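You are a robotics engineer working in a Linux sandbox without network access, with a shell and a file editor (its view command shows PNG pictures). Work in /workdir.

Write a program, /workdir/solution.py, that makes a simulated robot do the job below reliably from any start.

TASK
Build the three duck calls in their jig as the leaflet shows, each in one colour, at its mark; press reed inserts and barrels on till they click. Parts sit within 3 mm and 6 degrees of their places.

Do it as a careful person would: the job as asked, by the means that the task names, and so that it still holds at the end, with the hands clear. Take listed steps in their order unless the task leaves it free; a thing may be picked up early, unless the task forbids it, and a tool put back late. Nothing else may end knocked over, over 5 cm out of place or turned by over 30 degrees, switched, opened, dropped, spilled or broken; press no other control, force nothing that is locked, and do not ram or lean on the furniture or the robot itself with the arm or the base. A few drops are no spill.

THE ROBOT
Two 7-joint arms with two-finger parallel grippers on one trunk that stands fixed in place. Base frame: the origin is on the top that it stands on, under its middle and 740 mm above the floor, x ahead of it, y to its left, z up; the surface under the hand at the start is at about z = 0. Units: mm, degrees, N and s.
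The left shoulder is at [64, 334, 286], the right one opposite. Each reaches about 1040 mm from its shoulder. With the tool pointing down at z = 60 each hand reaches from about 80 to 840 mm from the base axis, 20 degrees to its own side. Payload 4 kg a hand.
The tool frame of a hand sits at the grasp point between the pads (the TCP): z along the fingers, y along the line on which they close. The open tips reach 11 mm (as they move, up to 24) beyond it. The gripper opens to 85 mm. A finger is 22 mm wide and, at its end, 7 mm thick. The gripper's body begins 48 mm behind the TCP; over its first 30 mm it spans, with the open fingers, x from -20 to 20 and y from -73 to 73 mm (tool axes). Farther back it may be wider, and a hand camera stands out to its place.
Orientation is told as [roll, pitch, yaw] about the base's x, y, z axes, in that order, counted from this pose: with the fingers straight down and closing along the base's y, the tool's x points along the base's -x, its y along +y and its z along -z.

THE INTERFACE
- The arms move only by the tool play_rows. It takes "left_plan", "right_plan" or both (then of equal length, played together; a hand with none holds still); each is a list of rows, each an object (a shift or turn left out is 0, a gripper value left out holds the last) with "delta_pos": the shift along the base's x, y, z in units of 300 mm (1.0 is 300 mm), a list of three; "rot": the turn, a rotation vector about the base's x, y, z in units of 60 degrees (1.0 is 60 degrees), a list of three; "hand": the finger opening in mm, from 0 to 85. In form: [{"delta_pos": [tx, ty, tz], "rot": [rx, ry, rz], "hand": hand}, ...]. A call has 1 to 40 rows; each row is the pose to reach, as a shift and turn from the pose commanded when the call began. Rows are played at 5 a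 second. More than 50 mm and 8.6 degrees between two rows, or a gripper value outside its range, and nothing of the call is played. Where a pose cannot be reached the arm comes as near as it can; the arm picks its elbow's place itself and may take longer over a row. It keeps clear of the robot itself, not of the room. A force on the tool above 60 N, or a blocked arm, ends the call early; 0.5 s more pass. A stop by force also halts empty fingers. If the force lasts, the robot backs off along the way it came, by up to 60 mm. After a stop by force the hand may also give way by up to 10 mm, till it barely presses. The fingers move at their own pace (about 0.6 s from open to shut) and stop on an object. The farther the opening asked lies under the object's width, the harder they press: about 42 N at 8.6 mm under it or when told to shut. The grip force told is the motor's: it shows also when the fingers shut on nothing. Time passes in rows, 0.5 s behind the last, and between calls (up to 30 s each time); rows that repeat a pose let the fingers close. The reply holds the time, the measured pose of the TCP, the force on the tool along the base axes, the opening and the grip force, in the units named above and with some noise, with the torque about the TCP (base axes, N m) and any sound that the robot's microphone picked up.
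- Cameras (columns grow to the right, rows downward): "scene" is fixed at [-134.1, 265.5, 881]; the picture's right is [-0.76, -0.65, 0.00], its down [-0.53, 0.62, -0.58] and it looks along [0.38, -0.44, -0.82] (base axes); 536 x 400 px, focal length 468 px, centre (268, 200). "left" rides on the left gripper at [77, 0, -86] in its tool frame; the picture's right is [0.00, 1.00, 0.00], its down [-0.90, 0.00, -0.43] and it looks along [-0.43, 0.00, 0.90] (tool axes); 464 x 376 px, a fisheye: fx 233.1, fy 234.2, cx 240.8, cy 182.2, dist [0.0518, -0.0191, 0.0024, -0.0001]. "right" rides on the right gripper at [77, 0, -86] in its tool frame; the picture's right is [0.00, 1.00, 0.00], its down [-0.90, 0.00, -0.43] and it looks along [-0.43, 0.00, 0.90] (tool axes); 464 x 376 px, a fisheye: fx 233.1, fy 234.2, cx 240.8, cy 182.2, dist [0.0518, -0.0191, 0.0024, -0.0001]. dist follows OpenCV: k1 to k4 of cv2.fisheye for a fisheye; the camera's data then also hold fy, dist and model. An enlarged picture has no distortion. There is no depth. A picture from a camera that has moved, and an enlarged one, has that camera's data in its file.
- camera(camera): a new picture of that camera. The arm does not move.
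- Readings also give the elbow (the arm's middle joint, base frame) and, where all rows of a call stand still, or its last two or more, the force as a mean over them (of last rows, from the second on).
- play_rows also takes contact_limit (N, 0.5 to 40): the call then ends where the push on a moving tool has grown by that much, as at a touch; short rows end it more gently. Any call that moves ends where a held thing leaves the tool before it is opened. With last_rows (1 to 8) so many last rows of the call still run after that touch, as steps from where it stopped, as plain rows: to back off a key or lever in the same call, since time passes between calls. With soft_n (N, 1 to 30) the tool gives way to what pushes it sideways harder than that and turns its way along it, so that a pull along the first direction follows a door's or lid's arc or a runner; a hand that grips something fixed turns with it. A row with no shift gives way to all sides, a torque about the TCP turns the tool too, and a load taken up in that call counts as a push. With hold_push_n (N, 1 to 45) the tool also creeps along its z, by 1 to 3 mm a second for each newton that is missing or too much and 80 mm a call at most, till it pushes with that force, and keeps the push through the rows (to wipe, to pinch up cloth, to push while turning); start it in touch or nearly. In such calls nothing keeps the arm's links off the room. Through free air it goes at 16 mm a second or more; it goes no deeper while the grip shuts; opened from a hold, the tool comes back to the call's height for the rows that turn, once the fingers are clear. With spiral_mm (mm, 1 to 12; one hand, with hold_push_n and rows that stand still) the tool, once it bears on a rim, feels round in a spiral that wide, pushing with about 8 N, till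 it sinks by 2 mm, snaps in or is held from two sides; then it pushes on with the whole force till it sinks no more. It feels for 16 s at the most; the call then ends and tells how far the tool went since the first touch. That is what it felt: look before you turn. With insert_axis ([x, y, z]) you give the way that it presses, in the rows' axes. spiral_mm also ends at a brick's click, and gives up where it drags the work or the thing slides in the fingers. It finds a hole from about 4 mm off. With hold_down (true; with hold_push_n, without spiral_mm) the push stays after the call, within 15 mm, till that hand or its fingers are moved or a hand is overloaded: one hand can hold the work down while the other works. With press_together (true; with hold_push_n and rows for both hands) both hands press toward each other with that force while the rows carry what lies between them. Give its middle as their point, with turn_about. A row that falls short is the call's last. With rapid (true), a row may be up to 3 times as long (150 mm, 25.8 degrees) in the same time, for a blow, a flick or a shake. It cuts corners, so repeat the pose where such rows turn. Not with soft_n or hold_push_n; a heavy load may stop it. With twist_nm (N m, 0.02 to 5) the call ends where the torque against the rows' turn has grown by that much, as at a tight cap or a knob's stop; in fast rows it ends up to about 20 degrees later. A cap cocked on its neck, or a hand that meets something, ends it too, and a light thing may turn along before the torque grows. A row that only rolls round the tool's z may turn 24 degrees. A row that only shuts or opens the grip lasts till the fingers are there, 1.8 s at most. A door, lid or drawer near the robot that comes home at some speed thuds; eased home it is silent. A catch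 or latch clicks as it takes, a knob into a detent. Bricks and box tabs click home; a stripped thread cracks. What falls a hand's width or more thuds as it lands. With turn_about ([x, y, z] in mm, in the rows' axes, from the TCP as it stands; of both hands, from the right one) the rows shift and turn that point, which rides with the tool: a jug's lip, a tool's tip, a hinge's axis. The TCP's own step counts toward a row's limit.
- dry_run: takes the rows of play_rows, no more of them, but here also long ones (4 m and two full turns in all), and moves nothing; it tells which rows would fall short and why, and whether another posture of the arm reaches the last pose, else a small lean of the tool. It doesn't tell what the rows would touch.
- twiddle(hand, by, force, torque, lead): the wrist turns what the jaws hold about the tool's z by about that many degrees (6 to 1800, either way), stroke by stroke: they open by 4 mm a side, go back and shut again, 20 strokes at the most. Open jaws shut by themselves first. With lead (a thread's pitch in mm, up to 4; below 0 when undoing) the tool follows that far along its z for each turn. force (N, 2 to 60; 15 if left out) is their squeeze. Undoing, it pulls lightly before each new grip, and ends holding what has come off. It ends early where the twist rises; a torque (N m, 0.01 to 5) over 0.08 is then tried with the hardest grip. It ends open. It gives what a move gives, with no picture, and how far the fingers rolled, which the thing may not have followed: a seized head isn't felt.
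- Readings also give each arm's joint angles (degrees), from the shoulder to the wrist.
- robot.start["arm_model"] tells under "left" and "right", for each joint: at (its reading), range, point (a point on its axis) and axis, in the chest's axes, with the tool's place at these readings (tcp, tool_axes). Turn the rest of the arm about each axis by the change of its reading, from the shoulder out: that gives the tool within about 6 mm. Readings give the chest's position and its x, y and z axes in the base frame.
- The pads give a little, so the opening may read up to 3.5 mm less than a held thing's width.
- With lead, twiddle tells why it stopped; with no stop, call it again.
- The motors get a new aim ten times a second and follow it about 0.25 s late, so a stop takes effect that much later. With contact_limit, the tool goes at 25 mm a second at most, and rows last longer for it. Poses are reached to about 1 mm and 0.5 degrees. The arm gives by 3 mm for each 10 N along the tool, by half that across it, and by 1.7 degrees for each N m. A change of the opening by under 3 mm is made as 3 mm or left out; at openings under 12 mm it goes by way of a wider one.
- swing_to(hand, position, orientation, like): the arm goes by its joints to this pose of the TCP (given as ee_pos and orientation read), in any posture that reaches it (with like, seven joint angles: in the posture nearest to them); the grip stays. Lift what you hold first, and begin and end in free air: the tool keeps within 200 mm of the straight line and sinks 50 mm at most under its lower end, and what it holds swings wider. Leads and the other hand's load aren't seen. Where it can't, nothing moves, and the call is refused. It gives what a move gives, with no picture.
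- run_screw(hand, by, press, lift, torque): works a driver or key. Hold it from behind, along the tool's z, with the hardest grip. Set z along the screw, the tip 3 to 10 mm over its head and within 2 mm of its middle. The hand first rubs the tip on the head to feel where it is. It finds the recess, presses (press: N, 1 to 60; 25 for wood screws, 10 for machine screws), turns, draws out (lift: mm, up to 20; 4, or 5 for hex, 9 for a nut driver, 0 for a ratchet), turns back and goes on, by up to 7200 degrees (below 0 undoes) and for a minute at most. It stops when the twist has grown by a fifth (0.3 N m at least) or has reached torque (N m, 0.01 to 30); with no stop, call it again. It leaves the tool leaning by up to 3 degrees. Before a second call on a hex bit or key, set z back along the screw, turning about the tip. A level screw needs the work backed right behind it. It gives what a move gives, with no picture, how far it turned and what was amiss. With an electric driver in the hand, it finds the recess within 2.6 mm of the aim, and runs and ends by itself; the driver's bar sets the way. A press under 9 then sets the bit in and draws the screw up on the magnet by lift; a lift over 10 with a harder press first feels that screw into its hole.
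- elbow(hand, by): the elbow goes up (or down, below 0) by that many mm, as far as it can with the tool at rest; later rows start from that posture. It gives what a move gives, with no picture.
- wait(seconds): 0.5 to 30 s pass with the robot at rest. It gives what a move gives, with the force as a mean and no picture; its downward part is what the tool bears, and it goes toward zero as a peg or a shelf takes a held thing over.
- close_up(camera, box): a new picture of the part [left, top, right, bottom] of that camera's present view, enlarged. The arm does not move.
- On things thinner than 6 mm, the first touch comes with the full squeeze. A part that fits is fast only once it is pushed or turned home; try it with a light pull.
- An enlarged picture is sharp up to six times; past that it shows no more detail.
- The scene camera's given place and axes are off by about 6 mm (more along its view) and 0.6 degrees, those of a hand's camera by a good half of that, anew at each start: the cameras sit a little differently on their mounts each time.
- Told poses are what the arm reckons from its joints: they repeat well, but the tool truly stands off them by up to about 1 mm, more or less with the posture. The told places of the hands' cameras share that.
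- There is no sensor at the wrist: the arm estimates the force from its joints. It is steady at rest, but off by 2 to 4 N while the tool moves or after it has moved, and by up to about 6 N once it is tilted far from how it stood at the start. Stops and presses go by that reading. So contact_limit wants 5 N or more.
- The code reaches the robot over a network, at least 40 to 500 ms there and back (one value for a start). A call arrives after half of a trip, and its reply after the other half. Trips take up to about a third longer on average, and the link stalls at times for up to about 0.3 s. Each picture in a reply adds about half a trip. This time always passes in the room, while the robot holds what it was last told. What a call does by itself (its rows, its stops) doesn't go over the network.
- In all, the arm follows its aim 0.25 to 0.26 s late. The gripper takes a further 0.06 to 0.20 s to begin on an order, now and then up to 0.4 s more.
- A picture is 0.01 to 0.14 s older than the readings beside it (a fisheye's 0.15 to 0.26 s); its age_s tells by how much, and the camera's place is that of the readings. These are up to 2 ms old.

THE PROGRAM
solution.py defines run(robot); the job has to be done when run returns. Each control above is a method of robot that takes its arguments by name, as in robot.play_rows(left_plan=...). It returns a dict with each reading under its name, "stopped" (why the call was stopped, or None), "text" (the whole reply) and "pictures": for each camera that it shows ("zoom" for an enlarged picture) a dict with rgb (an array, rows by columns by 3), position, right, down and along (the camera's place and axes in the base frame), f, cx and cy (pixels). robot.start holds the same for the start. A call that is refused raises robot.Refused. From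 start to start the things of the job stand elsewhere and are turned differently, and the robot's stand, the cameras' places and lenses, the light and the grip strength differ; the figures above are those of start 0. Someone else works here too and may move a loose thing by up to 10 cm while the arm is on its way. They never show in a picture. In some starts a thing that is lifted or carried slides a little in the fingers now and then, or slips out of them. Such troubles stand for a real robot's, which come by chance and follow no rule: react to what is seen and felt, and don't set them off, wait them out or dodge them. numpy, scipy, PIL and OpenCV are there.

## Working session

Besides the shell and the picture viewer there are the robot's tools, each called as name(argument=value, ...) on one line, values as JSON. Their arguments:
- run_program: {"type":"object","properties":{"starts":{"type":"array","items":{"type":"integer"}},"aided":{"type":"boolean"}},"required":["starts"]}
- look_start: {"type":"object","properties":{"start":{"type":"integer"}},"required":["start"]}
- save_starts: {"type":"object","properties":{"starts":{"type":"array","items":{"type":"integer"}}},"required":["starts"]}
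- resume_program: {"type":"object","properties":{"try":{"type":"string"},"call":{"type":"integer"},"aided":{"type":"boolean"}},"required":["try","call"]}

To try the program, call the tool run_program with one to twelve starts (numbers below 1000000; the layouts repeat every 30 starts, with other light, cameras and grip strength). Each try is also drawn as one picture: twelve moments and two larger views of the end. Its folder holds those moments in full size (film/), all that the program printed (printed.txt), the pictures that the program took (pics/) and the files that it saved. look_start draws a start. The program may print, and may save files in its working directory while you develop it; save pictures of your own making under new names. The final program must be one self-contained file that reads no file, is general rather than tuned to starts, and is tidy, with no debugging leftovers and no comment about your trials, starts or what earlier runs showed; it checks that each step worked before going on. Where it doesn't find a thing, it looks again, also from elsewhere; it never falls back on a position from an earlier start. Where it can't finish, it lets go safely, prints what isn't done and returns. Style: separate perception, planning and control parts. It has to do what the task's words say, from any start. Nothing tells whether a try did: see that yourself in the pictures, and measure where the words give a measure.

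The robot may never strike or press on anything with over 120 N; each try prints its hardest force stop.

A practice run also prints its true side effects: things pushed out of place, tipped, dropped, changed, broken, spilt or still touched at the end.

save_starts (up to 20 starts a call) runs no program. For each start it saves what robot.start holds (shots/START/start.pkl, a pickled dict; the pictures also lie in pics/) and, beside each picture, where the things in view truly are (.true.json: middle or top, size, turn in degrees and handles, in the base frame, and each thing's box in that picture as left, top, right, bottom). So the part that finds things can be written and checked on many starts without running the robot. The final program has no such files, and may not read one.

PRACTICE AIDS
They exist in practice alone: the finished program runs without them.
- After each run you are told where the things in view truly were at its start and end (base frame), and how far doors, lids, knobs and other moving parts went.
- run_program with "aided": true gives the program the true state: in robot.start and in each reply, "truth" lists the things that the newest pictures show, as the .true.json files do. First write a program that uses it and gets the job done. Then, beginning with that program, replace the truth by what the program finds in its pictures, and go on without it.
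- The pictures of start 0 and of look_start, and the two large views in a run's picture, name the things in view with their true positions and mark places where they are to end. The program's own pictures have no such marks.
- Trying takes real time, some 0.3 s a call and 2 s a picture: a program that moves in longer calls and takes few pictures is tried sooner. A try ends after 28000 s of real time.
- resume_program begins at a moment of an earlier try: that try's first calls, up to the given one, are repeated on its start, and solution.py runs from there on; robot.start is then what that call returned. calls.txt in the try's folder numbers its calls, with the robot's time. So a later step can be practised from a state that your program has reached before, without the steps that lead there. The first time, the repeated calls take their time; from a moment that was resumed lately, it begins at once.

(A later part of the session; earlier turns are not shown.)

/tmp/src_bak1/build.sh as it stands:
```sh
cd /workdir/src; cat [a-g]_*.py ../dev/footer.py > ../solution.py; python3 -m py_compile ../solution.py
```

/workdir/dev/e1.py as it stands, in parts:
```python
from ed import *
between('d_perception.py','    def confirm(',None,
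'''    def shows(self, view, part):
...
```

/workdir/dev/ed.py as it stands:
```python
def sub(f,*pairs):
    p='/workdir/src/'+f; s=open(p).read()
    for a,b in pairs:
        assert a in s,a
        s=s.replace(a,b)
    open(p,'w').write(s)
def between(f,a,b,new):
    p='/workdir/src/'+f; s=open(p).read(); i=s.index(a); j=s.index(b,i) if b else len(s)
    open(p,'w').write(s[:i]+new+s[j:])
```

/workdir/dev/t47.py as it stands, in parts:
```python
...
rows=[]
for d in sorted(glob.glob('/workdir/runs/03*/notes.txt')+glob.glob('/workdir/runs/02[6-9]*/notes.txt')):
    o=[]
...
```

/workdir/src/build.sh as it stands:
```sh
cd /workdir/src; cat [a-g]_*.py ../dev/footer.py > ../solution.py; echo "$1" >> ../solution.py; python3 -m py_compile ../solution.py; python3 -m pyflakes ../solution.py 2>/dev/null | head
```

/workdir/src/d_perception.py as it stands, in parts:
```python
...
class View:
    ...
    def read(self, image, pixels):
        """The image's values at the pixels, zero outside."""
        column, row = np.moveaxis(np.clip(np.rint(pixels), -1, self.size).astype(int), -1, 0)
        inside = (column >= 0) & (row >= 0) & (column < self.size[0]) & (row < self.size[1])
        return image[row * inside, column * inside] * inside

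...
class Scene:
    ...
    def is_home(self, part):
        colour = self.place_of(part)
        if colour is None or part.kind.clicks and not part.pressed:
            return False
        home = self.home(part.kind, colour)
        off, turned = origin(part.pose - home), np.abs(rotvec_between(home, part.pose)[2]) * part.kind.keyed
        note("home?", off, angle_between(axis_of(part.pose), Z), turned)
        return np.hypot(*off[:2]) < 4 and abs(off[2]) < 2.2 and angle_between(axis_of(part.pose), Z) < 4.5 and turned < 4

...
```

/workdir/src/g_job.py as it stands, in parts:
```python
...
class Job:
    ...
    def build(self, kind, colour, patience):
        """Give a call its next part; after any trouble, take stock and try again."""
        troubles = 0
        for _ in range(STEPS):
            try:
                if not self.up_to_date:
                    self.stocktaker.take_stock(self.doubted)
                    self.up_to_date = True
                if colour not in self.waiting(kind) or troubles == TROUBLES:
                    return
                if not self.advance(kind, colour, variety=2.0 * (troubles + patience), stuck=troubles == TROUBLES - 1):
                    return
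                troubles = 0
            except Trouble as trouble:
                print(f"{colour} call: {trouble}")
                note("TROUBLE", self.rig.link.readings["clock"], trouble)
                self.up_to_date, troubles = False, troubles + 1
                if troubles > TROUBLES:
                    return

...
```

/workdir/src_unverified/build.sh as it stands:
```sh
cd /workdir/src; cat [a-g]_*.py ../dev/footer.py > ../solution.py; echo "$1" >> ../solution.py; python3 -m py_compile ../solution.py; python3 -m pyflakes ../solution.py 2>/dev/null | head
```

```bash
cd /workdir; grep -A70 "== orange insert" runs/041_start92/notes.txt | grep -E "^(==|pressed|  heard|home|verify|TROUB|grip)" | cut -c1-150; cat > dev/res.py <<'E'
"""res.py RUNNO: compact per-start summary from notes.txt"""
import sys,glob,re
for d in sorted(glob.glob(f'/workdir/runs/{sys.argv[1]}_*'),key=lambda d:int(d.split('start')[-1])):
    L=open(d+'/notes.txt').read().split('\n')
    print(d.split('/')[-1],'snaps',sum('snap' in l for l in L),'hard',sum(l.startswith('pressed') and l.endswith('False') and float(l.replace(']',' ').split()[-2])>35 for l in L),
      'errands',sum(l.startswith('==') for l in L),'drops',sum(l.startswith('DROP') for l in L),'troubles',sum(l.startswith('TROUBLE') for l in L),'TRACEBACK' if any('Traceback' in l for l in L) else '')
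E
python3 dev/res.py 041
```

```text
== orange insert left 4.29 put_on [   0.      0.   -174.57] [  0.     0.   179.83]
grip 16.0 [ 0.17  0.21 -0.43] [0.5 0.7 0.2]
pressed [ 1.59 -1.91  0.23] [-10.1   0.1  44.4] False
  heard 745.7 snap None
pressed [ 0.1  -1.21 -0.06] [-2.   1.6 15.6] True
home? [0. 0. 0.] 0.0 0.0
== green insert left 3.55 put_on [   0.      0.   -174.57] [  0.     0.   179.83]
grip 16.0 [ 0.61  0.11 -0.33] [-2.1  2.  -2.9]
pressed [ 1.44 -2.08  1.87] [-4.4  4.2 40.2] False
  heard 813.3 snap None
pressed [ 0.56 -1.82  1.29] [-2.1  1.2 16. ] True
home? [0. 0. 0.] 0.0 0.0
== white insert left 2.16 put_on [   0.      0.   -174.57] [  0.     0.   179.83]
grip 16.0 [-0.45  0.19  0.07] [-0.8 -0.3  0. ]
pressed [ 1.79 -2.5   2.18] [-6.8  6.3 42.1] False
  heard 887.0 snap None
pressed [ 0.03 -1.83  1.18] [-1.8  1.  17.3] True
home? [0. 0. 0.] 0.0 0.0
verify orange insert 1.25
home? [-0.55  0.83 -1.18] 0.33 0.87
verify green insert 1.27
home? [-1.92 -0.14 -0.53] 1.84 0.12
verify white insert 1.18
home? [ 0.07 -0.42 -0.11] 0.37 0.72
== orange barrel right 2.27 put_on [  -0.     47.   -114.96] [  0.   -45.    -0.17]
grip 33.3 [-0.37 -0.84 -0.25] [ 0.6 -0.2 -0.6]
  heard 1000.0 snap None
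pressed [ 1.1   1.5  -0.67] [-3.7 -3.8 17.4] True
home? [0. 0. 0.] 0.0 0.0
041_start92 snaps 6 hard 3 errands 13 drops 0 troubles 0 
```

```bash
cd /workdir; cat > dev/t48.py <<'E'
import glob,re,numpy as np,collections
np.set_printoptions(precision=2,suppress=True,linewidth=170)
D=collections.defaultdict(list)
num=lambda l:[float(x) for x in re.findall(r'-?\d+\.?\d*(?:e-?\d+)?',l)]
import sys
for d in sorted(sum((glob.glob(f'/workdir/runs/{p}*/notes.txt') for p in sys.argv[1:]),[])):
    L=open(d).read().split('\n'); r=d.split('/')[-2]; kind=''
    for a,b in zip(L,L[1:]):
        if a.startswith('=='): kind=a.split()[2]
        if a.startswith('verify'):
            k=a.split()[2]; D['verify score '+k].append((num(a)[-1],r))
            if b.startswith('home?'):
                v=num(b); D['z '+k].append((v[2],r)); D['xy '+k].append((np.hypot(*v[:2]),r)); D['tilt '+k].append((v[3],r))
                if k=='insert': D['turn'].append((v[4],r))
        if a.startswith('done'): D['done '+kind].append((num(a)[0],r))
        if a.startswith('near'): D['near '+a.split()[2]].append((num(a)[0],r))
        if a.startswith('swing'): D['upright '+kind].append((num(a)[0],r))
        if a.startswith('leaflet'): D['leaflet'].append((num(a)[0],r))
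        if a.startswith('jig') and 'array' in a: D['jig'].append((max(num(a[:a.index(']')])),r))
        if a.startswith('slot '): D['slot'].append((num(a)[0],r))
        if a.startswith('block'): D['block'].append((num(a)[0],r))
        if a.startswith('fingers'): D['fingers'].append((num(a)[0],r))
        if a.startswith('calibrated'): D['resid'].append((num(a)[-1],r))
for k in sorted(D):
    v=np.array([x for x,_ in D[k]]); s=sorted(D[k]); print(f'{k:20s}',len(v),np.percentile(v,[0,1,5,50,95,99,100]),s[0][1],s[-1][1])
E
python3 dev/t48.py 030 031 032 034 035 039 041
```

```text
block                166 [0.45 0.51 0.61 0.79 0.85 0.86 0.87] 034_start64 032_start71
done band            123 [0.82 0.89 0.95 1.2  1.37 1.43 1.44] 035_start87 035_start88
done barrel          120 [0.23 0.9  1.05 1.43 1.63 1.67 1.68] 032_start75 041_start92
done bell            122 [0.94 1.01 1.09 1.26 1.39 1.41 1.42] 031_start6 032_start84
done insert          123 [0.93 0.96 1.   1.19 1.4  1.46 1.5 ] 035_start82 035_start86
fingers              246 [0.38 0.5  0.57 0.69 0.8  0.82 0.84] 035_start83 034_start62
jig                  41 [0.72 0.73 0.79 0.9  0.94 0.95 0.95] 035_start89 035_start82
leaflet              125 [0.38 0.41 0.43 0.48 0.56 0.57 0.61] 035_start86 031_start5
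near band            134 [0.   0.3  0.98 1.21 1.4  1.47 1.49] 032_start76 032_start71
near barrel          195 [0.14 0.94 1.04 1.37 1.58 1.64 1.67] 035_start83 035_start81
near bell            129 [0.73 0.78 0.87 1.13 1.29 1.36 1.38] 039_start92 034_start68
near insert          162 [0.67 0.79 0.89 1.06 1.29 1.35 1.41] 031_start6 032_start76
resid                82 [0.1  0.1  0.11 0.18 0.3  0.4  0.44] 034_start62 032_start69
slot                 240 [0.35 0.36 0.38 1.1  1.26 1.29 1.35] 030_start2 030_start5
tilt band            123 [0.07 0.17 0.36 0.91 1.61 2.02 2.21] 031_start3 032_start73
tilt barrel          130 [0.02 0.05 0.09 0.4  0.92 1.02 1.09] 031_start3 032_start77
tilt bell            123 [0.03 0.03 0.05 0.22 0.59 0.81 0.9 ] 030_start3 035_start78
tilt insert          141 [0.11 0.14 0.24 0.6  1.98 2.08 2.09] 031_start7 032_start75
turn                 141 [ 0.01  0.02  0.07  0.55  1.87  4.47 23.33] 034_start62 032_start74
upright band         72 [0.41 0.43 0.51 0.62 0.7  0.73 0.75] 034_start65 035_start80
upright barrel       72 [0.46 0.47 0.49 0.65 0.75 0.79 0.82] 034_start60 034_start68
upright bell         73 [0.4  0.41 0.45 0.56 0.65 0.68 0.68] 035_start89 034_start75
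upright insert       72 [0.36 0.38 0.42 0.55 0.64 0.68 0.69] 034_start66 035_start86
verify score band    123 [0.91 0.94 1.02 1.23 1.4  1.45 1.45] 035_start82 034_start66
verify score barrel  130 [0.88 0.92 0.97 1.21 1.39 1.42 1.43] 032_start71 034_start60
verify score bell    123 [0.87 0.89 0.93 1.15 1.29 1.33 1.34] 035_start78 032_start74
verify score insert  141 [0.91 0.92 1.   1.12 1.24 1.27 1.3 ] 035_start83 034_start62
xy band              123 [0.05 0.12 0.22 0.83 1.64 1.83 2.31] 030_start5 035_start89
xy barrel            130 [0.12 0.19 0.31 0.82 1.56 1.87 1.95] 034_start61 035_start89
xy bell              123 [0.07 0.09 0.23 0.77 1.52 1.82 2.08] 030_start5 034_start75
xy insert            141 [0.12 0.2  0.24 0.95 2.17 2.6  2.67] 035_start72 039_start92
z band               123 [-1.25 -1.12 -1.06 -0.32  0.21  0.35  0.43] 035_start82 030_start5
z barrel             130 [-2.02 -1.72 -1.38 -0.83 -0.44 -0.39 -0.32] 032_start74 035_start86
z bell               123 [-1.51 -1.41 -1.04 -0.33  0.28  0.4   0.63] 030_start4 032_start79
z insert             141 [-1.93 -1.88 -1.38 -0.64  0.37  0.73  0.86] 030_start4 039_start92
```

```bash
cd /workdir; cat > dev/t49.py <<'E'
import glob,re,numpy as np,collections,sys
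np.set_printoptions(precision=2,suppress=True,linewidth=170)
D=collections.defaultdict(list); F=[]
for d in sorted(sum((glob.glob(f'/workdir/runs/{p}*/notes.txt') for p in sys.argv[1:]),[])):
    r=d.split('/')[-2]; L=open(d).read().split('\n')
    for a,b in zip(L,L[1:]):
        m=re.match(r'examine \w+ (\w+) \[.*?\] \[.*?\] ([\d.]+)',a)
        if m: D[m[1]].append((float(m[2]),r))
        if b.startswith('calibrated'): F.append((float(a.split()[1]),r))
for k,v in D.items(): print(k,len(v),' '.join(f'{x:.2f}' for x,_ in sorted(v) if x<1.1), [r for x,r in v if .6<x<.95])
print(sorted(F)[:6])
E
python3 dev/t49.py 027 028 029 030 031 032 033 034 035 039 041
```

```text
barrel 174 0.31 0.31 0.40 0.43 0.49 0.50 0.52 0.52 0.53 0.53 0.54 0.55 0.55 0.55 0.57 0.58 0.58 0.58 0.58 0.58 0.60 0.61 0.61 0.61 0.61 0.61 0.61 0.62 0.64 0.64 0.64 0.67 0.68 0.68 0.69 0.69 0.70 0.71 0.71 0.73 0.74 0.75 0.76 0.89 0.95 0.96 0.96 1.01 1.03 1.03 1.04 1.05 1.05 1.07 1.07 1.07 ['032_start75', '032_start75', '032_start75', '032_start75', '032_start75', '032_start75', '032_start75', '032_start75', '032_start75', '032_start75', '032_start75', '032_start75', '032_start75', '032_start75', '032_start75', '032_start75', '032_start75', '032_start75', '032_start75', '032_start75', '032_start75', '032_start75', '032_start75']
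bell 36 0.93 0.97 0.97 1.00 1.02 1.04 1.05 1.05 1.05 1.05 1.06 1.06 1.06 1.07 1.07 ['029_start29']
band 41 0.00 0.00 0.07 0.18 1.06 1.08 []
insert 97 0.00 0.00 0.53 0.56 0.59 0.59 0.60 0.60 0.62 0.62 0.64 0.64 0.78 0.80 0.81 0.81 0.82 0.82 0.82 0.82 0.83 0.84 0.85 0.87 0.88 0.90 0.90 0.90 0.96 1.00 1.02 1.02 1.03 1.03 1.04 1.04 1.04 1.04 1.05 1.07 1.07 1.08 1.08 1.09 ['029_start29', '029_start29', '029_start29', '029_start29', '029_start29', '029_start29', '029_start29', '029_start29', '029_start29', '029_start29', '029_start29', '029_start29', '029_start29', '029_start29', '029_start29', '029_start29', '029_start29', '031_start5', '031_start5', '031_start5']
[(0.49, '035_start83'), (0.54, '029_start29'), (0.54, '031_start6'), (0.56, '032_start75'), (0.57, '035_start85'), (0.58, '029_start0')]
```

```bash
cd /workdir/dev; python3 - <<'E'
from ed import *
sub('d_perception.py',("abs(off[2]) < 2.2 and","-4 < off[2] < 2.2 and"))
E
sh ../src/build.sh
```

```text
(no output)
```

run_program(starts=[102,103,104,105,106,107,108,109,110,111,112,113])

```text
start 102: the program ran to its end; ended at 1815 s after 1032 calls; force stops 0; side effects: none; picture: runs/042_start102/film.png
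truly, at the start (base frame, mm): orange call bell middle [343.0, 185.0, 37.0], turned -23.0 degrees; brass band middle [263.0, -298.0, 7.0], turned -159.0 degrees; green call bell middle [217.0, 179.0, 37.0], turned 26.0 degrees; brass band middle [183.0, -204.0, 7.0], turned 52.0 degrees; white call bell middle [293.0, 63.0, 37.0], turned -48.0 degrees; brass band middle [346.0, -443.0, 7.0], turned -52.0 degrees; orange reed insert middle [484.0, 15.0, 39.0], turned -85.0 degrees; orange call barrel middle [435.0, -151.0, 16.0], turned 109.0 degrees; green reed insert middle [480.0, 63.0, 39.0], turned -85.0 degrees; green call barrel middle [230.0, -440.0, 16.0], turned -62.0 degrees; white reed insert middle [476.0, 111.0, 39.0], turned -85.0 degrees; white call barrel middle [243.0, -95.0, 16.0], turned -118.0 degrees; reed block middle [480.0, 63.0, 10.0], turned -85.0 degrees; duck call set leaflet middle [603.0, -249.0, 133.0], turned -87.0 degrees
truly, at the end (base frame, mm): orange call bell middle [359.0, -30.0, 45.0], turned -23.0 degrees; brass band middle [357.0, -115.0, 63.0], turned -163.0 degrees; green call bell middle [357.0, -115.0, 45.0], turned 19.0 degrees; brass band middle [358.0, -31.0, 63.0], turned 52.0 degrees; white call bell middle [358.0, -201.0, 45.0], turned -49.0 degrees; brass band middle [357.0, -201.0, 63.0], turned -16.0 degrees; orange reed insert middle [358.0, -30.0, 95.0], turned -89.0 degrees; orange call barrel middle [359.0, -30.0, 105.0], turned -24.0 degrees; green reed insert middle [357.0, -115.0, 95.0], turned -89.0 degrees; green call barrel middle [357.0, -115.0, 105.0], turned 144.0 degrees; white reed insert middle [358.0, -201.0, 95.0], turned -91.0 degrees; white call barrel middle [358.0, -201.0, 105.0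], turned -42.0 degrees
orange call: the left hand ended 79 mm short: stopped in row 25 (left hand): the held thing left the tool; the commanded pose is now the measured one
orange call: the left hand ended 122 mm short: stopped in row 3 (left hand): the held thing left the tool; the commanded pose is now the measured one
white call: the right hand ended 451 mm short: stopped in row 6 (right hand): the held thing left the tool; the commanded pose is now the measured one

start 103: the program ran to its end; ended at 1084 s after 605 calls; force stops 0; side effects: none; picture: runs/042_start103/film.png
truly, at the start (base frame, mm): orange call bell middle [230.0, 135.0, 37.0], turned -142.0 degrees; brass band middle [442.0, -213.0, 7.0], turned 163.0 degrees; green call bell middle [101.0, 109.0, 37.0], turned 50.0 degrees; brass band middle [60.0, -223.0, 7.0], turned -176.0 degrees; white call bell middle [393.0, 40.0, 37.0], turned -124.0 degrees; brass band middle [69.0, -442.0, 7.0], turned -114.0 degrees; orange reed insert middle [385.0, 112.0, 39.0], turned -61.0 degrees; orange call barrel middle [225.0, -341.0, 16.0], turned 13.0 degrees; green reed insert middle [362.0, 155.0, 39.0], turned -61.0 degrees; green call barrel middle [391.0, -356.0, 16.0], turned 153.0 degrees; white reed insert middle [339.0, 197.0, 39.0], turned -61.0 degrees; white call barrel middle [208.0, -79.0, 16.0], turned 123.0 degrees; duck call set leaflet middle [596.0, -121.0, 133.0], turned -87.0 degrees; reed block middle [362.0, 155.0, 10.0], turned -61.0 degrees
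truly, at the end (base frame, mm): orange call bell middle [309.0, 19.0, 45.0], turned -141.0 degrees; brass band middle [309.0, 19.0, 63.0], turned 164.0 degrees; green call bell middle [307.0, -66.0, 45.0], turned 50.0 degrees; brass band middle [307.0, -66.0, 63.0], turned -176.0 degrees; white call bell middle [309.0, -149.0, 45.0], turned -124.0 degrees; brass band middle [309.0, -149.0, 63.0], turned -85.0 degrees; orange reed insert middle [309.0, 19.0, 95.0], turned -90.0 degrees; orange call barrel middle [309.0, 19.0, 105.0], turned 150.0 degrees; green reed insert middle [307.0, -66.0, 95.0], turned -90.0 degrees; green call barrel middle [308.0, -65.0, 105.0], turned 30.0 degrees; white reed insert middle [309.0, -149.0, 95.0], turned -90.0 degrees; white call barrel middle [309.0, -150.0, 105.0], turned -60.0 degrees

start 104: the program ran to its end; ended at 1686 s after 885 calls; force stops 0; side effects: none; picture: runs/042_start104/film.png
truly, at the start (base frame, mm): orange call bell middle [175.0, 24.0, 37.0], turned 147.0 degrees; brass band middle [431.0, -172.0, 7.0], turned -43.0 degrees; green call bell middle [293.0, 163.0, 37.0], turned 77.0 degrees; brass band middle [448.0, -78.0, 7.0], turned -15.0 degrees; white call bell middle [278.0, 235.0, 37.0], turned 70.0 degrees; brass band middle [218.0, -163.0, 7.0], turned 120.0 degrees; orange reed insert middle [481.0, 55.0, 39.0], turned -78.0 degrees; orange call barrel middle [359.0, -239.0, 16.0], turned 100.0 degrees; green reed insert middle [471.0, 102.0, 39.0], turned -78.0 degrees; green call barrel middle [243.0, -56.0, 16.0], turned -105.0 degrees; white reed insert middle [461.0, 149.0, 39.0], turned -78.0 degrees; white call barrel middle [237.0, -260.0, 16.0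], turned -66.0 degrees; reed block middle [471.0, 102.0, 10.0], turned -78.0 degrees; duck call set leaflet middle [648.0, -19.0, 133.0], turned -89.0 degrees
truly, at the end (base frame, mm): orange call bell middle [357.0, 70.0, 45.0], turned 147.0 degrees; brass band middle [359.0, -16.0, 63.0], turned -43.0 degrees; green call bell middle [359.0, -15.0, 45.0], turned 77.0 degrees; brass band middle [357.0, 71.0, 63.0], turned -15.0 degrees; white call bell middle [358.0, -101.0, 45.0], turned 70.0 degrees; brass band middle [359.0, -100.0, 63.0], turned 134.0 degrees; orange reed insert middle [357.0, 70.0, 95.0], turned -90.0 degrees; orange call barrel middle [357.0, 70.0, 105.0], turned 59.0 degrees; green reed insert middle [359.0, -15.0, 95.0], turned -89.0 degrees; green call barrel middle [358.0, -15.0, 105.0], turned 165.0 degrees; white reed insert middle [358.0, -101.0, 95.0], turned -91.0 degrees; white call barrel middle [358.0, -101.0, 105.0], turned -60.0 degrees
white call: the left hand ended 173 mm short: stopped in row 1 (left hand): the held thing left the tool; the commanded pose is now the measured one
white call: the left hand ended 154 mm short: stopped in row 4 (left hand): the held thing left the tool; the commanded pose is now the measured one

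start 105: the program ran to its end; ended at 2672 s after 1195 calls; force stops 0; side effects: none; picture: runs/042_start105/film.png
truly, at the start (base frame, mm): orange call bell middle [236.0, -30.0, 37.0], turned 58.0 degrees; brass band middle [266.0, 103.0, 7.0], turned 180.0 degrees; green call bell middle [484.0, -93.0, 37.0], turned -36.0 degrees; brass band middle [387.0, -270.0, 7.0], turned 65.0 degrees; white call bell middle [93.0, 236.0, 37.0], turned -130.0 degrees; brass band middle [250.0, -147.0, 7.0], turned -104.0 degrees; orange reed insert middle [441.0, 173.0, 39.0], turned -96.0 degrees; orange call barrel middle [488.0, -203.0, 16.0], turned -104.0 degrees; green reed insert middle [446.0, 220.0, 39.0], turned -96.0 degrees; green call barrel middle [163.0, -71.0, 16.0], turned 74.0 degrees; white reed insert middle [451.0, 268.0, 39.0], turned -96.0 degrees; white call barrel middle [433.0, -437.0, 16.0], turned 123.0 degrees; duck call set leaflet middle [634.0, -14.0, 133.0], turned -89.0 degrees; reed block middle [446.0, 220.0, 10.0], turned -96.0 degrees
truly, at the end (base frame, mm): orange call bell middle [359.0, 70.0, 45.0], turned 58.0 degrees; brass band middle [359.0, 71.0, 63.0], turned -171.0 degrees; green call bell middle [357.0, -15.0, 45.0], turned -63.0 degrees; brass band middle [359.0, -100.0, 63.0], turned 57.0 degrees; white call bell middle [359.0, -100.0, 45.0], turned -133.0 degrees; brass band middle [357.0, -15.0, 63.0], turned -106.0 degrees; orange reed insert middle [359.0, 70.0, 95.0], turned -89.0 degrees; orange call barrel middle [358.0, 70.0, 105.0], turned -179.0 degrees; green reed insert middle [357.0, -15.0, 95.0], turned -90.0 degrees; green call barrel middle [358.0, -15.0, 105.0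], turned 155.0 degrees; white reed insert middle [359.0, -100.0, 95.0], turned -91.0 degrees; white call barrel middle [359.0, -100.0, 105.0], turned -60.0 degrees
green call: the right hand ended 43 mm short: stopped in row 13 (right hand): the held thing left the tool; the commanded pose is now the measured one
orange call: the brass band isn't between the fingers
white call: the left hand ended 262 mm short: stopped in row 13 (left hand): the held thing left the tool; the commanded pose is now the measured one

start 106: the program ran to its end; ended at 1125 s after 596 calls; force stops 0; side effects: none; picture: runs/042_start106/film.png
truly, at the start (base frame, mm): orange call bell middle [458.0, 413.0, 37.0], turned -172.0 degrees; brass band middle [264.0, -222.0, 7.0], turned 36.0 degrees; green call bell middle [415.0, 60.0, 37.0], turned 73.0 degrees; brass band middle [321.0, -120.0, 7.0], turned -113.0 degrees; white call bell middle [241.0, 307.0, 37.0], turned 78.0 degrees; brass band middle [326.0, -257.0, 7.0], turned -42.0 degrees; orange reed insert middle [324.0, 335.0, 39.0], turned -108.0 degrees; orange call barrel middle [205.0, -137.0, 16.0], turned 138.0 degrees; green reed insert middle [338.0, 380.0, 39.0], turned -108.0 degrees; green call barrel middle [178.0, 95.0, 16.0], turned -71.0 degrees; white reed insert middle [353.0, 426.0, 39.0], turned -108.0 degrees; white call barrel middle [472.0, -158.0, 16.0], turned 117.0 degrees; duck call set leaflet middle [571.0, 130.0, 133.0], turned -89.0 degrees; reed block middle [338.0, 380.0, 10.0], turned -108.0 degrees
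truly, at the end (base frame, mm): orange call bell middle [307.0, 170.0, 45.0], turned -172.0 degrees; brass band middle [307.0, 85.0, 63.0], turned 37.0 degrees; green call bell middle [307.0, 85.0, 45.0], turned 73.0 degrees; brass band middle [308.0, 170.0, 63.0], turned -142.0 degrees; white call bell middle [308.0, 0.0, 45.0], turned 77.0 degrees; brass band middle [308.0, 0.0, 63.0], turned -42.0 degrees; orange reed insert middle [307.0, 170.0, 95.0], turned -89.0 degrees; orange call barrel middle [307.0, 170.0, 105.0], turned 60.0 degrees; green reed insert middle [307.0, 85.0, 95.0], turned -90.0 degrees; green call barrel middle [307.0, 85.0, 105.0], turned -179.0 degrees; white reed insert middle [308.0, 0.0, 95.0], turned -90.0 degrees; white call barrel middle [308.0, 0.0, 105.0], turned -59.0 degrees

start 107: the program ran to its end; ended at 1181 s after 630 calls; force stops 0; side effects: none; picture: runs/042_start107/film.png
truly, at the start (base frame, mm): orange call bell middle [472.0, 157.0, 37.0], turned -143.0 degrees; brass band middle [414.0, -11.0, 7.0], turned -139.0 degrees; green call bell middle [297.0, 422.0, 37.0], turned 86.0 degrees; brass band middle [394.0, -92.0, 7.0], turned 103.0 degrees; white call bell middle [423.0, 513.0, 37.0], turned -7.0 degrees; brass band middle [252.0, 124.0, 7.0], turned -107.0 degrees; orange reed insert middle [458.0, 276.0, 39.0], turned -66.0 degrees; orange call barrel middle [517.0, 20.0, 16.0], turned -146.0 degrees; green reed insert middle [438.0, 320.0, 39.0], turned -66.0 degrees; green call barrel middle [179.0, -200.0, 16.0], turned -167.0 degrees; white reed insert middle [418.0, 364.0, 39.0], turned -66.0 degrees; white call barrel middle [287.0, -169.0, 16.0], turned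 6.0 degrees; reed block middle [438.0, 320.0, 10.0], turned -66.0 degrees; duck call set leaflet middle [659.0, 185.0, 133.0], turned -90.0 degrees
truly, at the end (base frame, mm): orange call bell middle [359.0, 271.0, 45.0], turned -143.0 degrees; brass band middle [357.0, 186.0, 63.0], turned -139.0 degrees; green call bell middle [357.0, 185.0, 45.0], turned 84.0 degrees; brass band middle [358.0, 99.0, 63.0], turned 103.0 degrees; white call bell middle [358.0, 100.0, 45.0], turned -8.0 degrees; brass band middle [359.0, 271.0, 63.0], turned -107.0 degrees; orange reed insert middle [359.0, 271.0, 95.0], turned -89.0 degrees; orange call barrel middle [359.0, 271.0, 105.0], turned 91.0 degrees; green reed insert middle [357.0, 185.0, 95.0], turned -91.0 degrees; green call barrel middle [358.0, 185.0, 105.0], turned -165.0 degrees; white reed insert middle [358.0, 100.0, 95.0], turned -90.0 degrees; white call barrel middle [358.0, 100.0, 105.0], turned -179.0 degrees

start 108: the program ran to its end; ended at 1429 s after 705 calls; force stops 0; side effects: none; picture: runs/042_start108/film.png
truly, at the start (base frame, mm): orange call bell middle [194.0, 334.0, 37.0], turned 123.0 degrees; brass band middle [259.0, -208.0, 7.0], turned -117.0 degrees; green call bell middle [450.0, -31.0, 37.0], turned 35.0 degrees; brass band middle [162.0, -352.0, 7.0], turned -115.0 degrees; white call bell middle [179.0, 146.0, 37.0], turned -156.0 degrees; brass band middle [97.0, -156.0, 7.0], turned 35.0 degrees; orange reed insert middle [467.0, 49.0, 39.0], turned -74.0 degrees; orange call barrel middle [343.0, -220.0, 16.0], turned 173.0 degrees; green reed insert middle [454.0, 95.0, 39.0], turned -74.0 degrees; green call barrel middle [355.0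, -292.0, 16.0], turned 13.0 degrees; white reed insert middle [441.0, 141.0, 39.0], turned -74.0 degrees; white call barrel middle [377.0, -518.0, 16.0], turned 129.0 degrees; reed block middle [454.0, 95.0, 10.0], turned -74.0 degrees; duck call set leaflet middle [628.0, -65.0, 133.0], turned -90.0 degrees
truly, at the end (base frame, mm): orange call bell middle [358.0, 20.0, 45.0], turned 123.0 degrees; brass band middle [357.0, 19.0, 63.0], turned -117.0 degrees; green call bell middle [358.0, -66.0, 45.0], turned 35.0 degrees; brass band middle [359.0, -150.0, 63.0], turned -85.0 degrees; white call bell middle [359.0, -150.0, 45.0], turned -156.0 degrees; brass band middle [358.0, -65.0, 63.0], turned 37.0 degrees; orange reed insert middle [358.0, 20.0, 95.0], turned -90.0 degrees; orange call barrel middle [358.0, 20.0, 105.0], turned 105.0 degrees; green reed insert middle [358.0, -66.0, 95.0], turned -90.0 degrees; green call barrel middle [358.0, -66.0, 105.0], turned 150.0 degrees; white reed insert middle [359.0, -150.0, 95.0], turned -91.0 degrees; white call barrel middle [358.0, -150.0, 105.0], turned -72.0 degrees

start 109: the program ran to its end; ended at 1100 s after 615 calls; force stops 0; side effects: none; picture: runs/042_start109/film.png
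truly, at the start (base frame, mm): orange call bell middle [310.0, 258.0, 37.0], turned -29.0 degrees; brass band middle [187.0, -193.0, 7.0], turned 19.0 degrees; green call bell middle [490.0, 79.0, 37.0], turned 69.0 degrees; brass band middle [266.0, -191.0, 7.0], turned 56.0 degrees; white call bell middle [110.0, -45.0, 37.0], turned -50.0 degrees; brass band middle [315.0, -421.0, 7.0], turned 117.0 degrees; orange reed insert middle [491.0, 194.0, 39.0], turned -89.0 degrees; orange call barrel middle [438.0, -191.0, 16.0], turned -93.0 degrees; green reed insert middle [491.0, 242.0, 39.0], turned -89.0 degrees; green call barrel middle [374.0, -313.0, 16.0], turned -86.0 degrees; white reed insert middle [491.0, 290.0, 39.0], turned -89.0 degrees; white call barrel middle [239.0, 28.0, 16.0], turned 87.0 degrees; reed block middle [491.0, 242.0, 10.0], turned -89.0 degrees; duck call set leaflet middle [659.0, -91.0, 133.0], turned -91.0 degrees
truly, at the end (base frame, mm): orange call bell middle [358.0, 69.0, 45.0], turned -29.0 degrees; brass band middle [358.0, -15.0, 63.0], turned 19.0 degrees; green call bell middle [357.0, -15.0, 45.0], turned 69.0 degrees; brass band middle [358.0, 70.0, 63.0], turned 57.0 degrees; white call bell middle [358.0, -101.0, 45.0], turned -50.0 degrees; brass band middle [358.0, -101.0, 63.0], turned 117.0 degrees; orange reed insert middle [358.0, 69.0, 95.0], turned -91.0 degrees; orange call barrel middle [358.0, 69.0, 105.0], turned -180.0 degrees; green reed insert middle [357.0, -15.0, 95.0], turned -90.0 degrees; green call barrel middle [357.0, -15.0, 105.0], turned 180.0 degrees; white reed insert middle [358.0, -101.0, 95.0], turned -91.0 degrees; white call barrel middle [357.0, -101.0, 105.0], turned 169.0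 degrees

start 110: the program ran to its end; ended at 2553 s after 1311 calls; force stops 0; side effects: none; picture: runs/042_start110/film.png
truly, at the start (base frame, mm): orange call bell middle [169.0, 67.0, 37.0], turned -114.0 degrees; brass band middle [435.0, -70.0, 7.0], turned -87.0 degrees; green call bell middle [452.0, 85.0, 37.0], turned 65.0 degrees; brass band middle [268.0, -333.0, 7.0], turned 156.0 degrees; white call bell middle [305.0, 77.0, 37.0], turned -171.0 degrees; brass band middle [163.0, -343.0, 7.0], turned 114.0 degrees; orange reed insert middle [382.0, 31.0, 39.0], turned -94.0 degrees; orange call barrel middle [426.0, -208.0, 16.0], turned -125.0 degrees; green reed insert middle [386.0, 79.0, 39.0], turned -94.0 degrees; green call barrel middle [151.0, -128.0, 16.0], turned 135.0 degrees; white reed insert middle [389.0, 127.0, 39.0], turned -94.0 degrees; white call barrel middle [416.0, -319.0, 16.0], turned 30.0 degrees; reed block middle [385.0, 79.0, 10.0], turned -94.0 degrees; duck call set leaflet middle [615.0, -164.0, 133.0], turned -90.0 degrees
truly, at the end (base frame, mm): orange call bell middle [307.0, -29.0, 45.0], turned -142.0 degrees; brass band middle [307.0, -201.0, 63.0], turned -135.0 degrees; green call bell middle [308.0, -115.0, 45.0], turned 56.0 degrees; brass band middle [307.0, -29.0, 63.0], turned 138.0 degrees; white call bell middle [308.0, -201.0, 45.0], turned -170.0 degrees; brass band middle [308.0, -115.0, 63.0], turned 106.0 degrees; orange reed insert middle [307.0, -29.0, 95.0], turned -90.0 degrees; orange call barrel middle [307.0, -29.0, 105.0], turned 162.0 degrees; green reed insert middle [308.0, -115.0, 95.0], turned -90.0 degrees; green call barrel middle [308.0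, -115.0, 105.0], turned -169.0 degrees; white reed insert middle [308.0, -201.0, 95.0], turned -90.0 degrees; white call barrel middle [308.0, -201.0, 105.0], turned -90.0 degrees
orange call: the brass band isn't between the fingers
orange call: the right hand ended 110 mm short: stopped in row 5 (right hand): the held thing left the tool; the commanded pose is now the measured one
green call: the left hand ended 74 mm short: stopped in row 13 (left hand): the held thing left the tool; the commanded pose is now the measured one

start 111: the program ran to its end; ended at 1137 s after 622 calls; force stops 0; side effects: none; picture: runs/042_start111/film.png
truly, at the start (base frame, mm): orange call bell middle [460.0, 163.0, 37.0], turned 112.0 degrees; brass band middle [215.0, 101.0, 7.0], turned 49.0 degrees; green call bell middle [268.0, 298.0, 37.0], turned 117.0 degrees; brass band middle [273.0, -205.0, 7.0], turned -20.0 degrees; white call bell middle [335.0, 275.0, 37.0], turned -140.0 degrees; brass band middle [489.0, 50.0, 7.0], turned 73.0 degrees; orange reed insert middle [494.0, 239.0, 39.0], turned -88.0 degrees; orange call barrel middle [465.0, -112.0, 16.0], turned 60.0 degrees; green reed insert middle [492.0, 287.0, 39.0], turned -88.0 degrees; green call barrel middle [268.0, -5.0, 16.0], turned -81.0 degrees; white reed insert middle [490.0, 335.0, 39.0], turned -88.0 degrees; white call barrel middle [463.0, -267.0, 16.0], turned -126.0 degrees; reed block middle [492.0, 287.0, 10.0], turned -88.0 degrees; duck call set leaflet middle [640.0, 124.0, 133.0], turned -90.0 degrees
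truly, at the end (base frame, mm): orange call bell middle [359.0, 171.0, 45.0], turned 112.0 degrees; brass band middle [359.0, 171.0, 63.0], turned 48.0 degrees; green call bell middle [359.0, 85.0, 45.0], turned 117.0 degrees; brass band middle [358.0, 0.0, 63.0], turned -18.0 degrees; white call bell middle [357.0, 0.0, 45.0], turned -139.0 degrees; brass band middle [358.0, 85.0, 63.0], turned 74.0 degrees; orange reed insert middle [359.0, 171.0, 95.0], turned -90.0 degrees; orange call barrel middle [358.0, 171.0, 105.0], turned 90.0 degrees; green reed insert middle [359.0, 85.0, 95.0], turned -91.0 degrees; green call barrel middle [358.0, 85.0, 105.0], turned 169.0 degrees; white reed insert middle [357.0, 0.0, 95.0], turned -90.0 degrees; white call barrel middle [358.0, 0.0, 105.0], turned -59.0 degrees

start 112: the program ran to its end; ended at 1404 s after 659 calls; force stops 0; side effects: none; picture: runs/042_start112/film.png
truly, at the start (base frame, mm): orange call bell middle [229.0, 271.0, 37.0], turned 60.0 degrees; brass band middle [362.0, -397.0, 7.0], turned 78.0 degrees; green call bell middle [466.0, -84.0, 37.0], turned -131.0 degrees; brass band middle [480.0, -233.0, 7.0], turned 143.0 degrees; white call bell middle [373.0, 296.0, 37.0], turned 45.0 degrees; brass band middle [285.0, -403.0, 7.0], turned -71.0 degrees; orange reed insert middle [423.0, 102.0, 39.0], turned -99.0 degrees; orange call barrel middle [161.0, -548.0, 16.0], turned 51.0 degrees; green reed insert middle [431.0, 149.0, 39.0], turned -99.0 degrees; green call barrel middle [184.0, -205.0, 16.0], turned -68.0 degrees; white reed insert middle [439.0, 197.0, 39.0], turned -99.0 degrees; white call barrel middle [525.0, -510.0, 16.0], turned 102.0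 degrees; reed block middle [431.0, 149.0, 10.0], turned -99.0 degrees; duck call set leaflet middle [654.0, -181.0, 133.0], turned -91.0 degrees
truly, at the end (base frame, mm): orange call bell middle [357.0, -31.0, 45.0], turned 58.0 degrees; brass band middle [359.0, -115.0, 63.0], turned 79.0 degrees; green call bell middle [359.0, -116.0, 45.0], turned -130.0 degrees; brass band middle [357.0, -31.0, 63.0], turned 142.0 degrees; white call bell middle [358.0, -200.0, 45.0], turned 104.0 degrees; brass band middle [358.0, -199.0, 63.0], turned -73.0 degrees; orange reed insert middle [357.0, -31.0, 95.0], turned -90.0 degrees; orange call barrel middle [357.0, -31.0, 105.0], turned 169.0 degrees; green reed insert middle [359.0, -116.0, 95.0], turned -89.0 degrees; green call barrel middle [359.0, -116.0, 105.0], turned -48.0 degrees; white reed insert middle [358.0, -200.0, 95.0], turned -90.0 degrees; white call barrel middle [358.0, -200.0, 105.0], turned -60.0 degrees

start 113: the program ran to its end; ended at 1084 s after 620 calls; force stops 0; side effects: none; picture: runs/042_start113/film.png
truly, at the start (base frame, mm): orange call bell middle [253.0, 27.0, 37.0], turned -54.0 degrees; brass band middle [258.0, 211.0, 7.0], turned 53.0 degrees; green call bell middle [108.0, 109.0, 37.0], turned 72.0 degrees; brass band middle [355.0, -300.0, 7.0], turned 147.0 degrees; white call bell middle [272.0, 405.0, 37.0], turned -160.0 degrees; brass band middle [207.0, -270.0, 7.0], turned -124.0 degrees; orange reed insert middle [388.0, 281.0, 39.0], turned -71.0 degrees; orange call barrel middle [459.0, -183.0, 16.0], turned 91.0 degrees; green reed insert middle [373.0, 327.0, 39.0], turned -71.0 degrees; green call barrel middle [427.0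, 118.0, 16.0], turned -64.0 degrees; white reed insert middle [357.0, 372.0, 39.0], turned -71.0 degrees; white call barrel middle [343.0, -201.0, 16.0], turned -28.0 degrees; reed block middle [373.0, 327.0, 10.0], turned -71.0 degrees; duck call set leaflet middle [645.0, 79.0, 133.0], turned -85.0 degrees
truly, at the end (base frame, mm): orange call bell middle [359.0, 170.0, 45.0], turned -54.0 degrees; brass band middle [359.0, 170.0, 63.0], turned 52.0 degrees; green call bell middle [359.0, 86.0, 45.0], turned 72.0 degrees; brass band middle [359.0, 86.0, 63.0], turned 148.0 degrees; white call bell middle [358.0, 0.0, 45.0], turned -160.0 degrees; brass band middle [358.0, 1.0, 63.0], turned -124.0 degrees; orange reed insert middle [359.0, 170.0, 95.0], turned -88.0 degrees; orange call barrel middle [359.0, 170.0, 105.0], turned -121.0 degrees; green reed insert middle [359.0, 86.0, 95.0], turned -89.0 degrees; green call barrel middle [358.0, 85.0, 105.0], turned -169.0 degrees; white reed insert middle [358.0, 0.0, 95.0], turned -90.0 degrees; white call barrel middle [358.0, 0.0, 105.0], turned -60.0 degrees
```

```bash
cd /workdir; python3 dev/res.py 042; python3 dev/t48.py 042 | grep -vE "^(xy|tilt)"; grep -E "^(==|TROUBLE|examine|grip|set down)" runs/042_start105/notes.txt | cut -c1-170 | head -70
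```

```text
042_start102 snaps 6 hard 0 errands 18 drops 0 troubles 3 
042_start103 snaps 6 hard 0 errands 12 drops 0 troubles 0 
042_start104 snaps 6 hard 0 errands 16 drops 0 troubles 2 
042_start105 snaps 6 hard 0 errands 16 drops 0 troubles 3 
042_start106 snaps 6 hard 0 errands 12 drops 0 troubles 0 
042_start107 snaps 6 hard 0 errands 13 drops 0 troubles 0 
042_start108 snaps 6 hard 0 errands 16 drops 0 troubles 0 
042_start109 snaps 6 hard 0 errands 13 drops 0 troubles 0 
042_start110 snaps 6 hard 2 errands 20 drops 0 troubles 4 
042_start111 snaps 6 hard 0 errands 13 drops 0 troubles 0 
042_start112 snaps 6 hard 0 errands 14 drops 0 troubles 0 
042_start113 snaps 6 hard 0 errands 13 drops 0 troubles 0 
block                37 [0.56 0.59 0.67 0.79 0.86 0.87 0.87] 042_start107 042_start103
done band            36 [0.95 0.96 1.02 1.14 1.33 1.34 1.35] 042_start102 042_start106
done barrel          36 [0.98 1.01 1.13 1.43 1.62 1.65 1.66] 042_start107 042_start112
done bell            36 [1.03 1.04 1.12 1.27 1.39 1.42 1.43] 042_start105 042_start102
done insert          38 [0.97 0.99 1.02 1.26 1.4  1.45 1.45] 042_start108 042_start109
fingers              72 [0.45 0.49 0.61 0.71 0.79 0.79 0.8 ] 042_start105 042_start109
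jig                  12 [0.83 0.83 0.83 0.9  0.94 0.95 0.95] 042_start107 042_start103
leaflet              25 [0.44 0.44 0.45 0.47 0.51 0.56 0.57] 042_start110 042_start105
near band            44 [0.96 0.97 1.03 1.27 1.39 1.42 1.43] 042_start107 042_start108
near barrel          55 [1.03 1.06 1.18 1.41 1.67 1.7  1.72] 042_start104 042_start107
near bell            38 [0.76 0.82 0.96 1.13 1.26 1.31 1.32] 042_start102 042_start103
near insert          39 [0.74 0.78 0.89 1.07 1.23 1.27 1.27] 042_start105 042_start113
resid                24 [0.11 0.11 0.12 0.17 0.25 0.27 0.28] 042_start106 042_start107
slot                 61 [0.4  0.4  0.48 1.13 1.27 1.3  1.32] 042_start110 042_start110
turn                 39 [ 0.01  0.01  0.08  0.55  3.23 19.28 25.94] 042_start103 042_start110
upright band         36 [0.54 0.55 0.58 0.64 0.69 0.74 0.76] 042_start105 042_start106
upright barrel       37 [0.38 0.4  0.48 0.64 0.72 0.76 0.79] 042_start107 042_start105
upright bell         36 [0.45 0.45 0.47 0.56 0.68 0.7  0.7 ] 042_start105 042_start111
upright insert       37 [0.37 0.38 0.43 0.54 0.64 0.66 0.67] 042_start110 042_start102
verify score band    36 [0.99 1.   1.04 1.19 1.37 1.4  1.4 ] 042_start107 042_start103
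verify score barrel  36 [0.98 1.   1.07 1.24 1.43 1.46 1.47] 042_start113 042_start110
verify score bell    36 [0.89 0.92 0.99 1.2  1.31 1.32 1.32] 042_start105 042_start106
verify score insert  39 [1.01 1.01 1.03 1.13 1.22 1.24 1.24] 042_start112 042_start102
z band               36 [-1.45 -1.26 -0.84 -0.03  0.99  1.03  1.03] 042_start105 042_start109
z barrel             36 [-1.22 -1.19 -1.07 -0.7   0.57  0.68  0.72] 042_start111 042_start109
z bell               36 [-0.91 -0.9  -0.85 -0.41  0.98  1.15  1.19] 042_start112 042_start109
z insert             39 [-1.82 -1.76 -1.61 -0.53  0.26  1.    1.13] 042_start111 042_start109
== orange bell left 0.0 put_on [   0.    0. -150.] [   0.      0.   -149.89]
grip 19.5 [-0.11 -0.08 -0.01] [-1.4 -2.7 -0.3]
== green bell right 0.0 put_on [ 0.  0. 90.] [ 0.    0.   90.11]
grip 19.5 [-0.26 -0.29 -0.11] [0.2 1.2 1.1]
TROUBLE 390.3 the right hand ended 43 mm short: stopped in row 13 (right hand): the held thing left the tool; the commanded pose is now the measured one
examine green bell [0.85 0.5  0.5  0.39] [1.15 0.63 0.62 1.15 0.5  0.62] 1.15 (array([475.86, -84.06,  15.41]), array([ 0.87, -0.49,  0.01]), array([ 0.01, -0.01, -1.  ])
examine green insert [0.39 0.35 0.33 0.22] [0.57 0.56 0.56 0.56 0.55 0.58] 0.57 (array([ 706.96, -637.77,   10.56]), array([ 1.  , -0.03, -0.05]), array([0.05, 0.87, 0.49
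examine green insert [0.44 0.43 0.27 0.26] [0.66 0.63 0.61 0.65 0.65 0.59] 0.65 (array([ 711.36, -637.54,    7.88]), array([ 1.  ,  0.03, -0.03]), array([ 0.04, -0.97,  0
examine green insert [0.58 0.53 0.33 0.33] [1.03 1.03 0.73 1.08 1.05 0.89] 1.05 (array([446.51, 220.66,  38.36]), array([ 0.01, -0.01,  1.  ]), array([ 1.  , -0.08, -0.01
== green bell left 2.39 lay_down [ -0.     0.   150.58] [-0.    0.   90.58]
grip 31.7 [ 0.15 -0.12 -0.24] [-0.6  0.2  0.1]
set down [-0.19  0.09  0.3 ] [ 3.8 -0.9  2.3]
examine green bell [0.85 0.6  0.43 0.39] [1.   0.65 0.61 1.   0.64 0.61] 1.02 (array([394.42, 480.01,  13.86]), array([ 0.03, -1.  ,  0.01]), array([ 0.  , -0.01, -1.  ])
== green bell right 1.66 put_on [ -0.    45.   -88.45] [ -0.   -45.   -29.88]
grip 19.5 [-0.46  0.23  1.33] [ 0.4 -0.2 -0.2]
== white bell right 3.75 put_on [  0. -30. 120.] [  0.   -30.   120.11]
grip 19.2 [-0.59 -0.74 -0.06] [0.8 1.2 0.9]
== brass band right 1.37 put_on [  0.   0. 150.] [  0.     0.   150.11]
grip 0.0 [ 0.13  0.31 -0.14] [-0.6  0.7  1.1]
TROUBLE 1055.5 the brass band isn't between the fingers
examine brass band [0.82 0.45 0.29] [1.06 0.57 1.11 0.67] 1.1 (array([188.21, 106.2 ,   6.37]), array([-0.01, -0.01,  1.  ]), array([ 0.88, -0.48,  0.  ]))
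examine brass band [0.72 0.43] [0.99 0.47 0.89 0.49] 1.0 (array([ 249.61, -147.23,    6.02]), array([ 0.01, -0.01,  1.  ]), array([ 1.  ,  0.06, -0.01]))
examine brass band [0.82 0.44 0.32] [1.24 0.58 1.27 0.61] 1.3 (array([ 386.74, -269.57,    6.8 ]), array([0.01, 0.01, 1.  ]), array([ 1.  ,  0.09, -0.01]))
== brass band right 1.47 put_on [  -0.     -0.   -104.05] [   0.      0.   -105.28]
grip 32.0 [-0.28 -0.1  -0.24] [-1.   2.   0.7]
== brass band left 1.38 put_on [  0.     0.   128.89] [  0.     0.   125.71]
grip 32.0 [-0.26 -0.08  0.36] [-0.4 -0.4  0.7]
== brass band left 2.71 put_on [   0.    -15.   -105.95] [   0.    -15.   -110.94]
grip 32.0 [-0.66 -0.11  0.29] [-1.9  1.3 -1.1]
== orange insert left 3.66 put_on [  0.    0.  173.7] [   0.      0.   -179.89]
grip 16.0 [ 0.06 -0.27 -0.03] [-2.1 -0.7  0.4]
== green insert left 3.83 put_on [  0.    0.  173.7] [   0.      0.   -179.89]
grip 16.0 [-0.22  0.43  0.27] [-0.1  0.9  0.4]
== white insert left 1.78 put_on [  0.    0.  173.7] [   0.      0.   -179.89]
grip 16.0 [ 0.16 -0.22  0.17] [0.7 1.2 0.1]
TROUBLE 1713.5 the left hand ended 262 mm short: stopped in row 13 (left hand): the held thing left the tool; the commanded pose is now the measured one
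examine white insert [0.17 0.17 0.14 0.14] [0.6  0.59 0.58 0.61 0.76 0.63] 0.76 (array([787.35, 169.42,   7.17]), array([-0.19,  0.98,  0.01]), array([0.13, 0.02, 0.99]))
examine white insert [0.22 0.22 0.21 0.21] [0.25 0.24 0.24 0.25 0.24 0.24] 0.25 (array([-142.83, -203.86,    7.6 ]), array([ 0.78, -0.62, -0.05]), array([ 0.04, -0.03,  1
examine white insert [0.22 0.2  0.14] [0.36 0.34 0.32 0.33 0.38 0.33] 0.36 (array([-111.93,   27.86,    5.14]), array([ 0.99,  0.01, -0.17]), array([-0.17,  0.05, -0.98])
examine white insert [0.34] [0.44 0.42 0.41 0.43 0.36 0.44] 0.46 (array([ 376.77, -141.9 ,   36.1 ]), array([-0.04,  0.  ,  1.  ]), array([-0.86,  0.51, -0.04]))
examine white insert [0.58 0.49 0.39 0.34] [0.96 0.95 0.9  0.94 0.88 0.96] 0.97 (array([428.99, 178.25,  53.56]), array([-0.01,  0.  ,  1.  ]), array([1.  , 0.  , 0.01]))
== white insert right 1.02 put_on [   0.07    0.75 -179.95] [   0.      0.   -179.89]
grip 16.0 [ 0.55 -0.67  0.21] [ 0.1  0.5 -0.4]
== orange barrel right 1.87 put_on [  -0.     47.   -103.16] [  0.   -45.     0.11]
grip 33.3 [ 0.18 -0.98  0.65] [-0.5 -0.8  0.8]
== green barrel right 12.76 put_on [-0.   27.   73.73] [  0.   -65.   -29.89]
grip 32.6 [ 0.15  0.03 -0.2 ] [-0.9  0.8 -1.2]
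== white barrel right 6.99 put_on [ -0.    27.   123.29] [  0.   -65.   120.11]
grip 32.6 [0.67 0.07 0.4 ] [-1.  -0.6  1.1]
```

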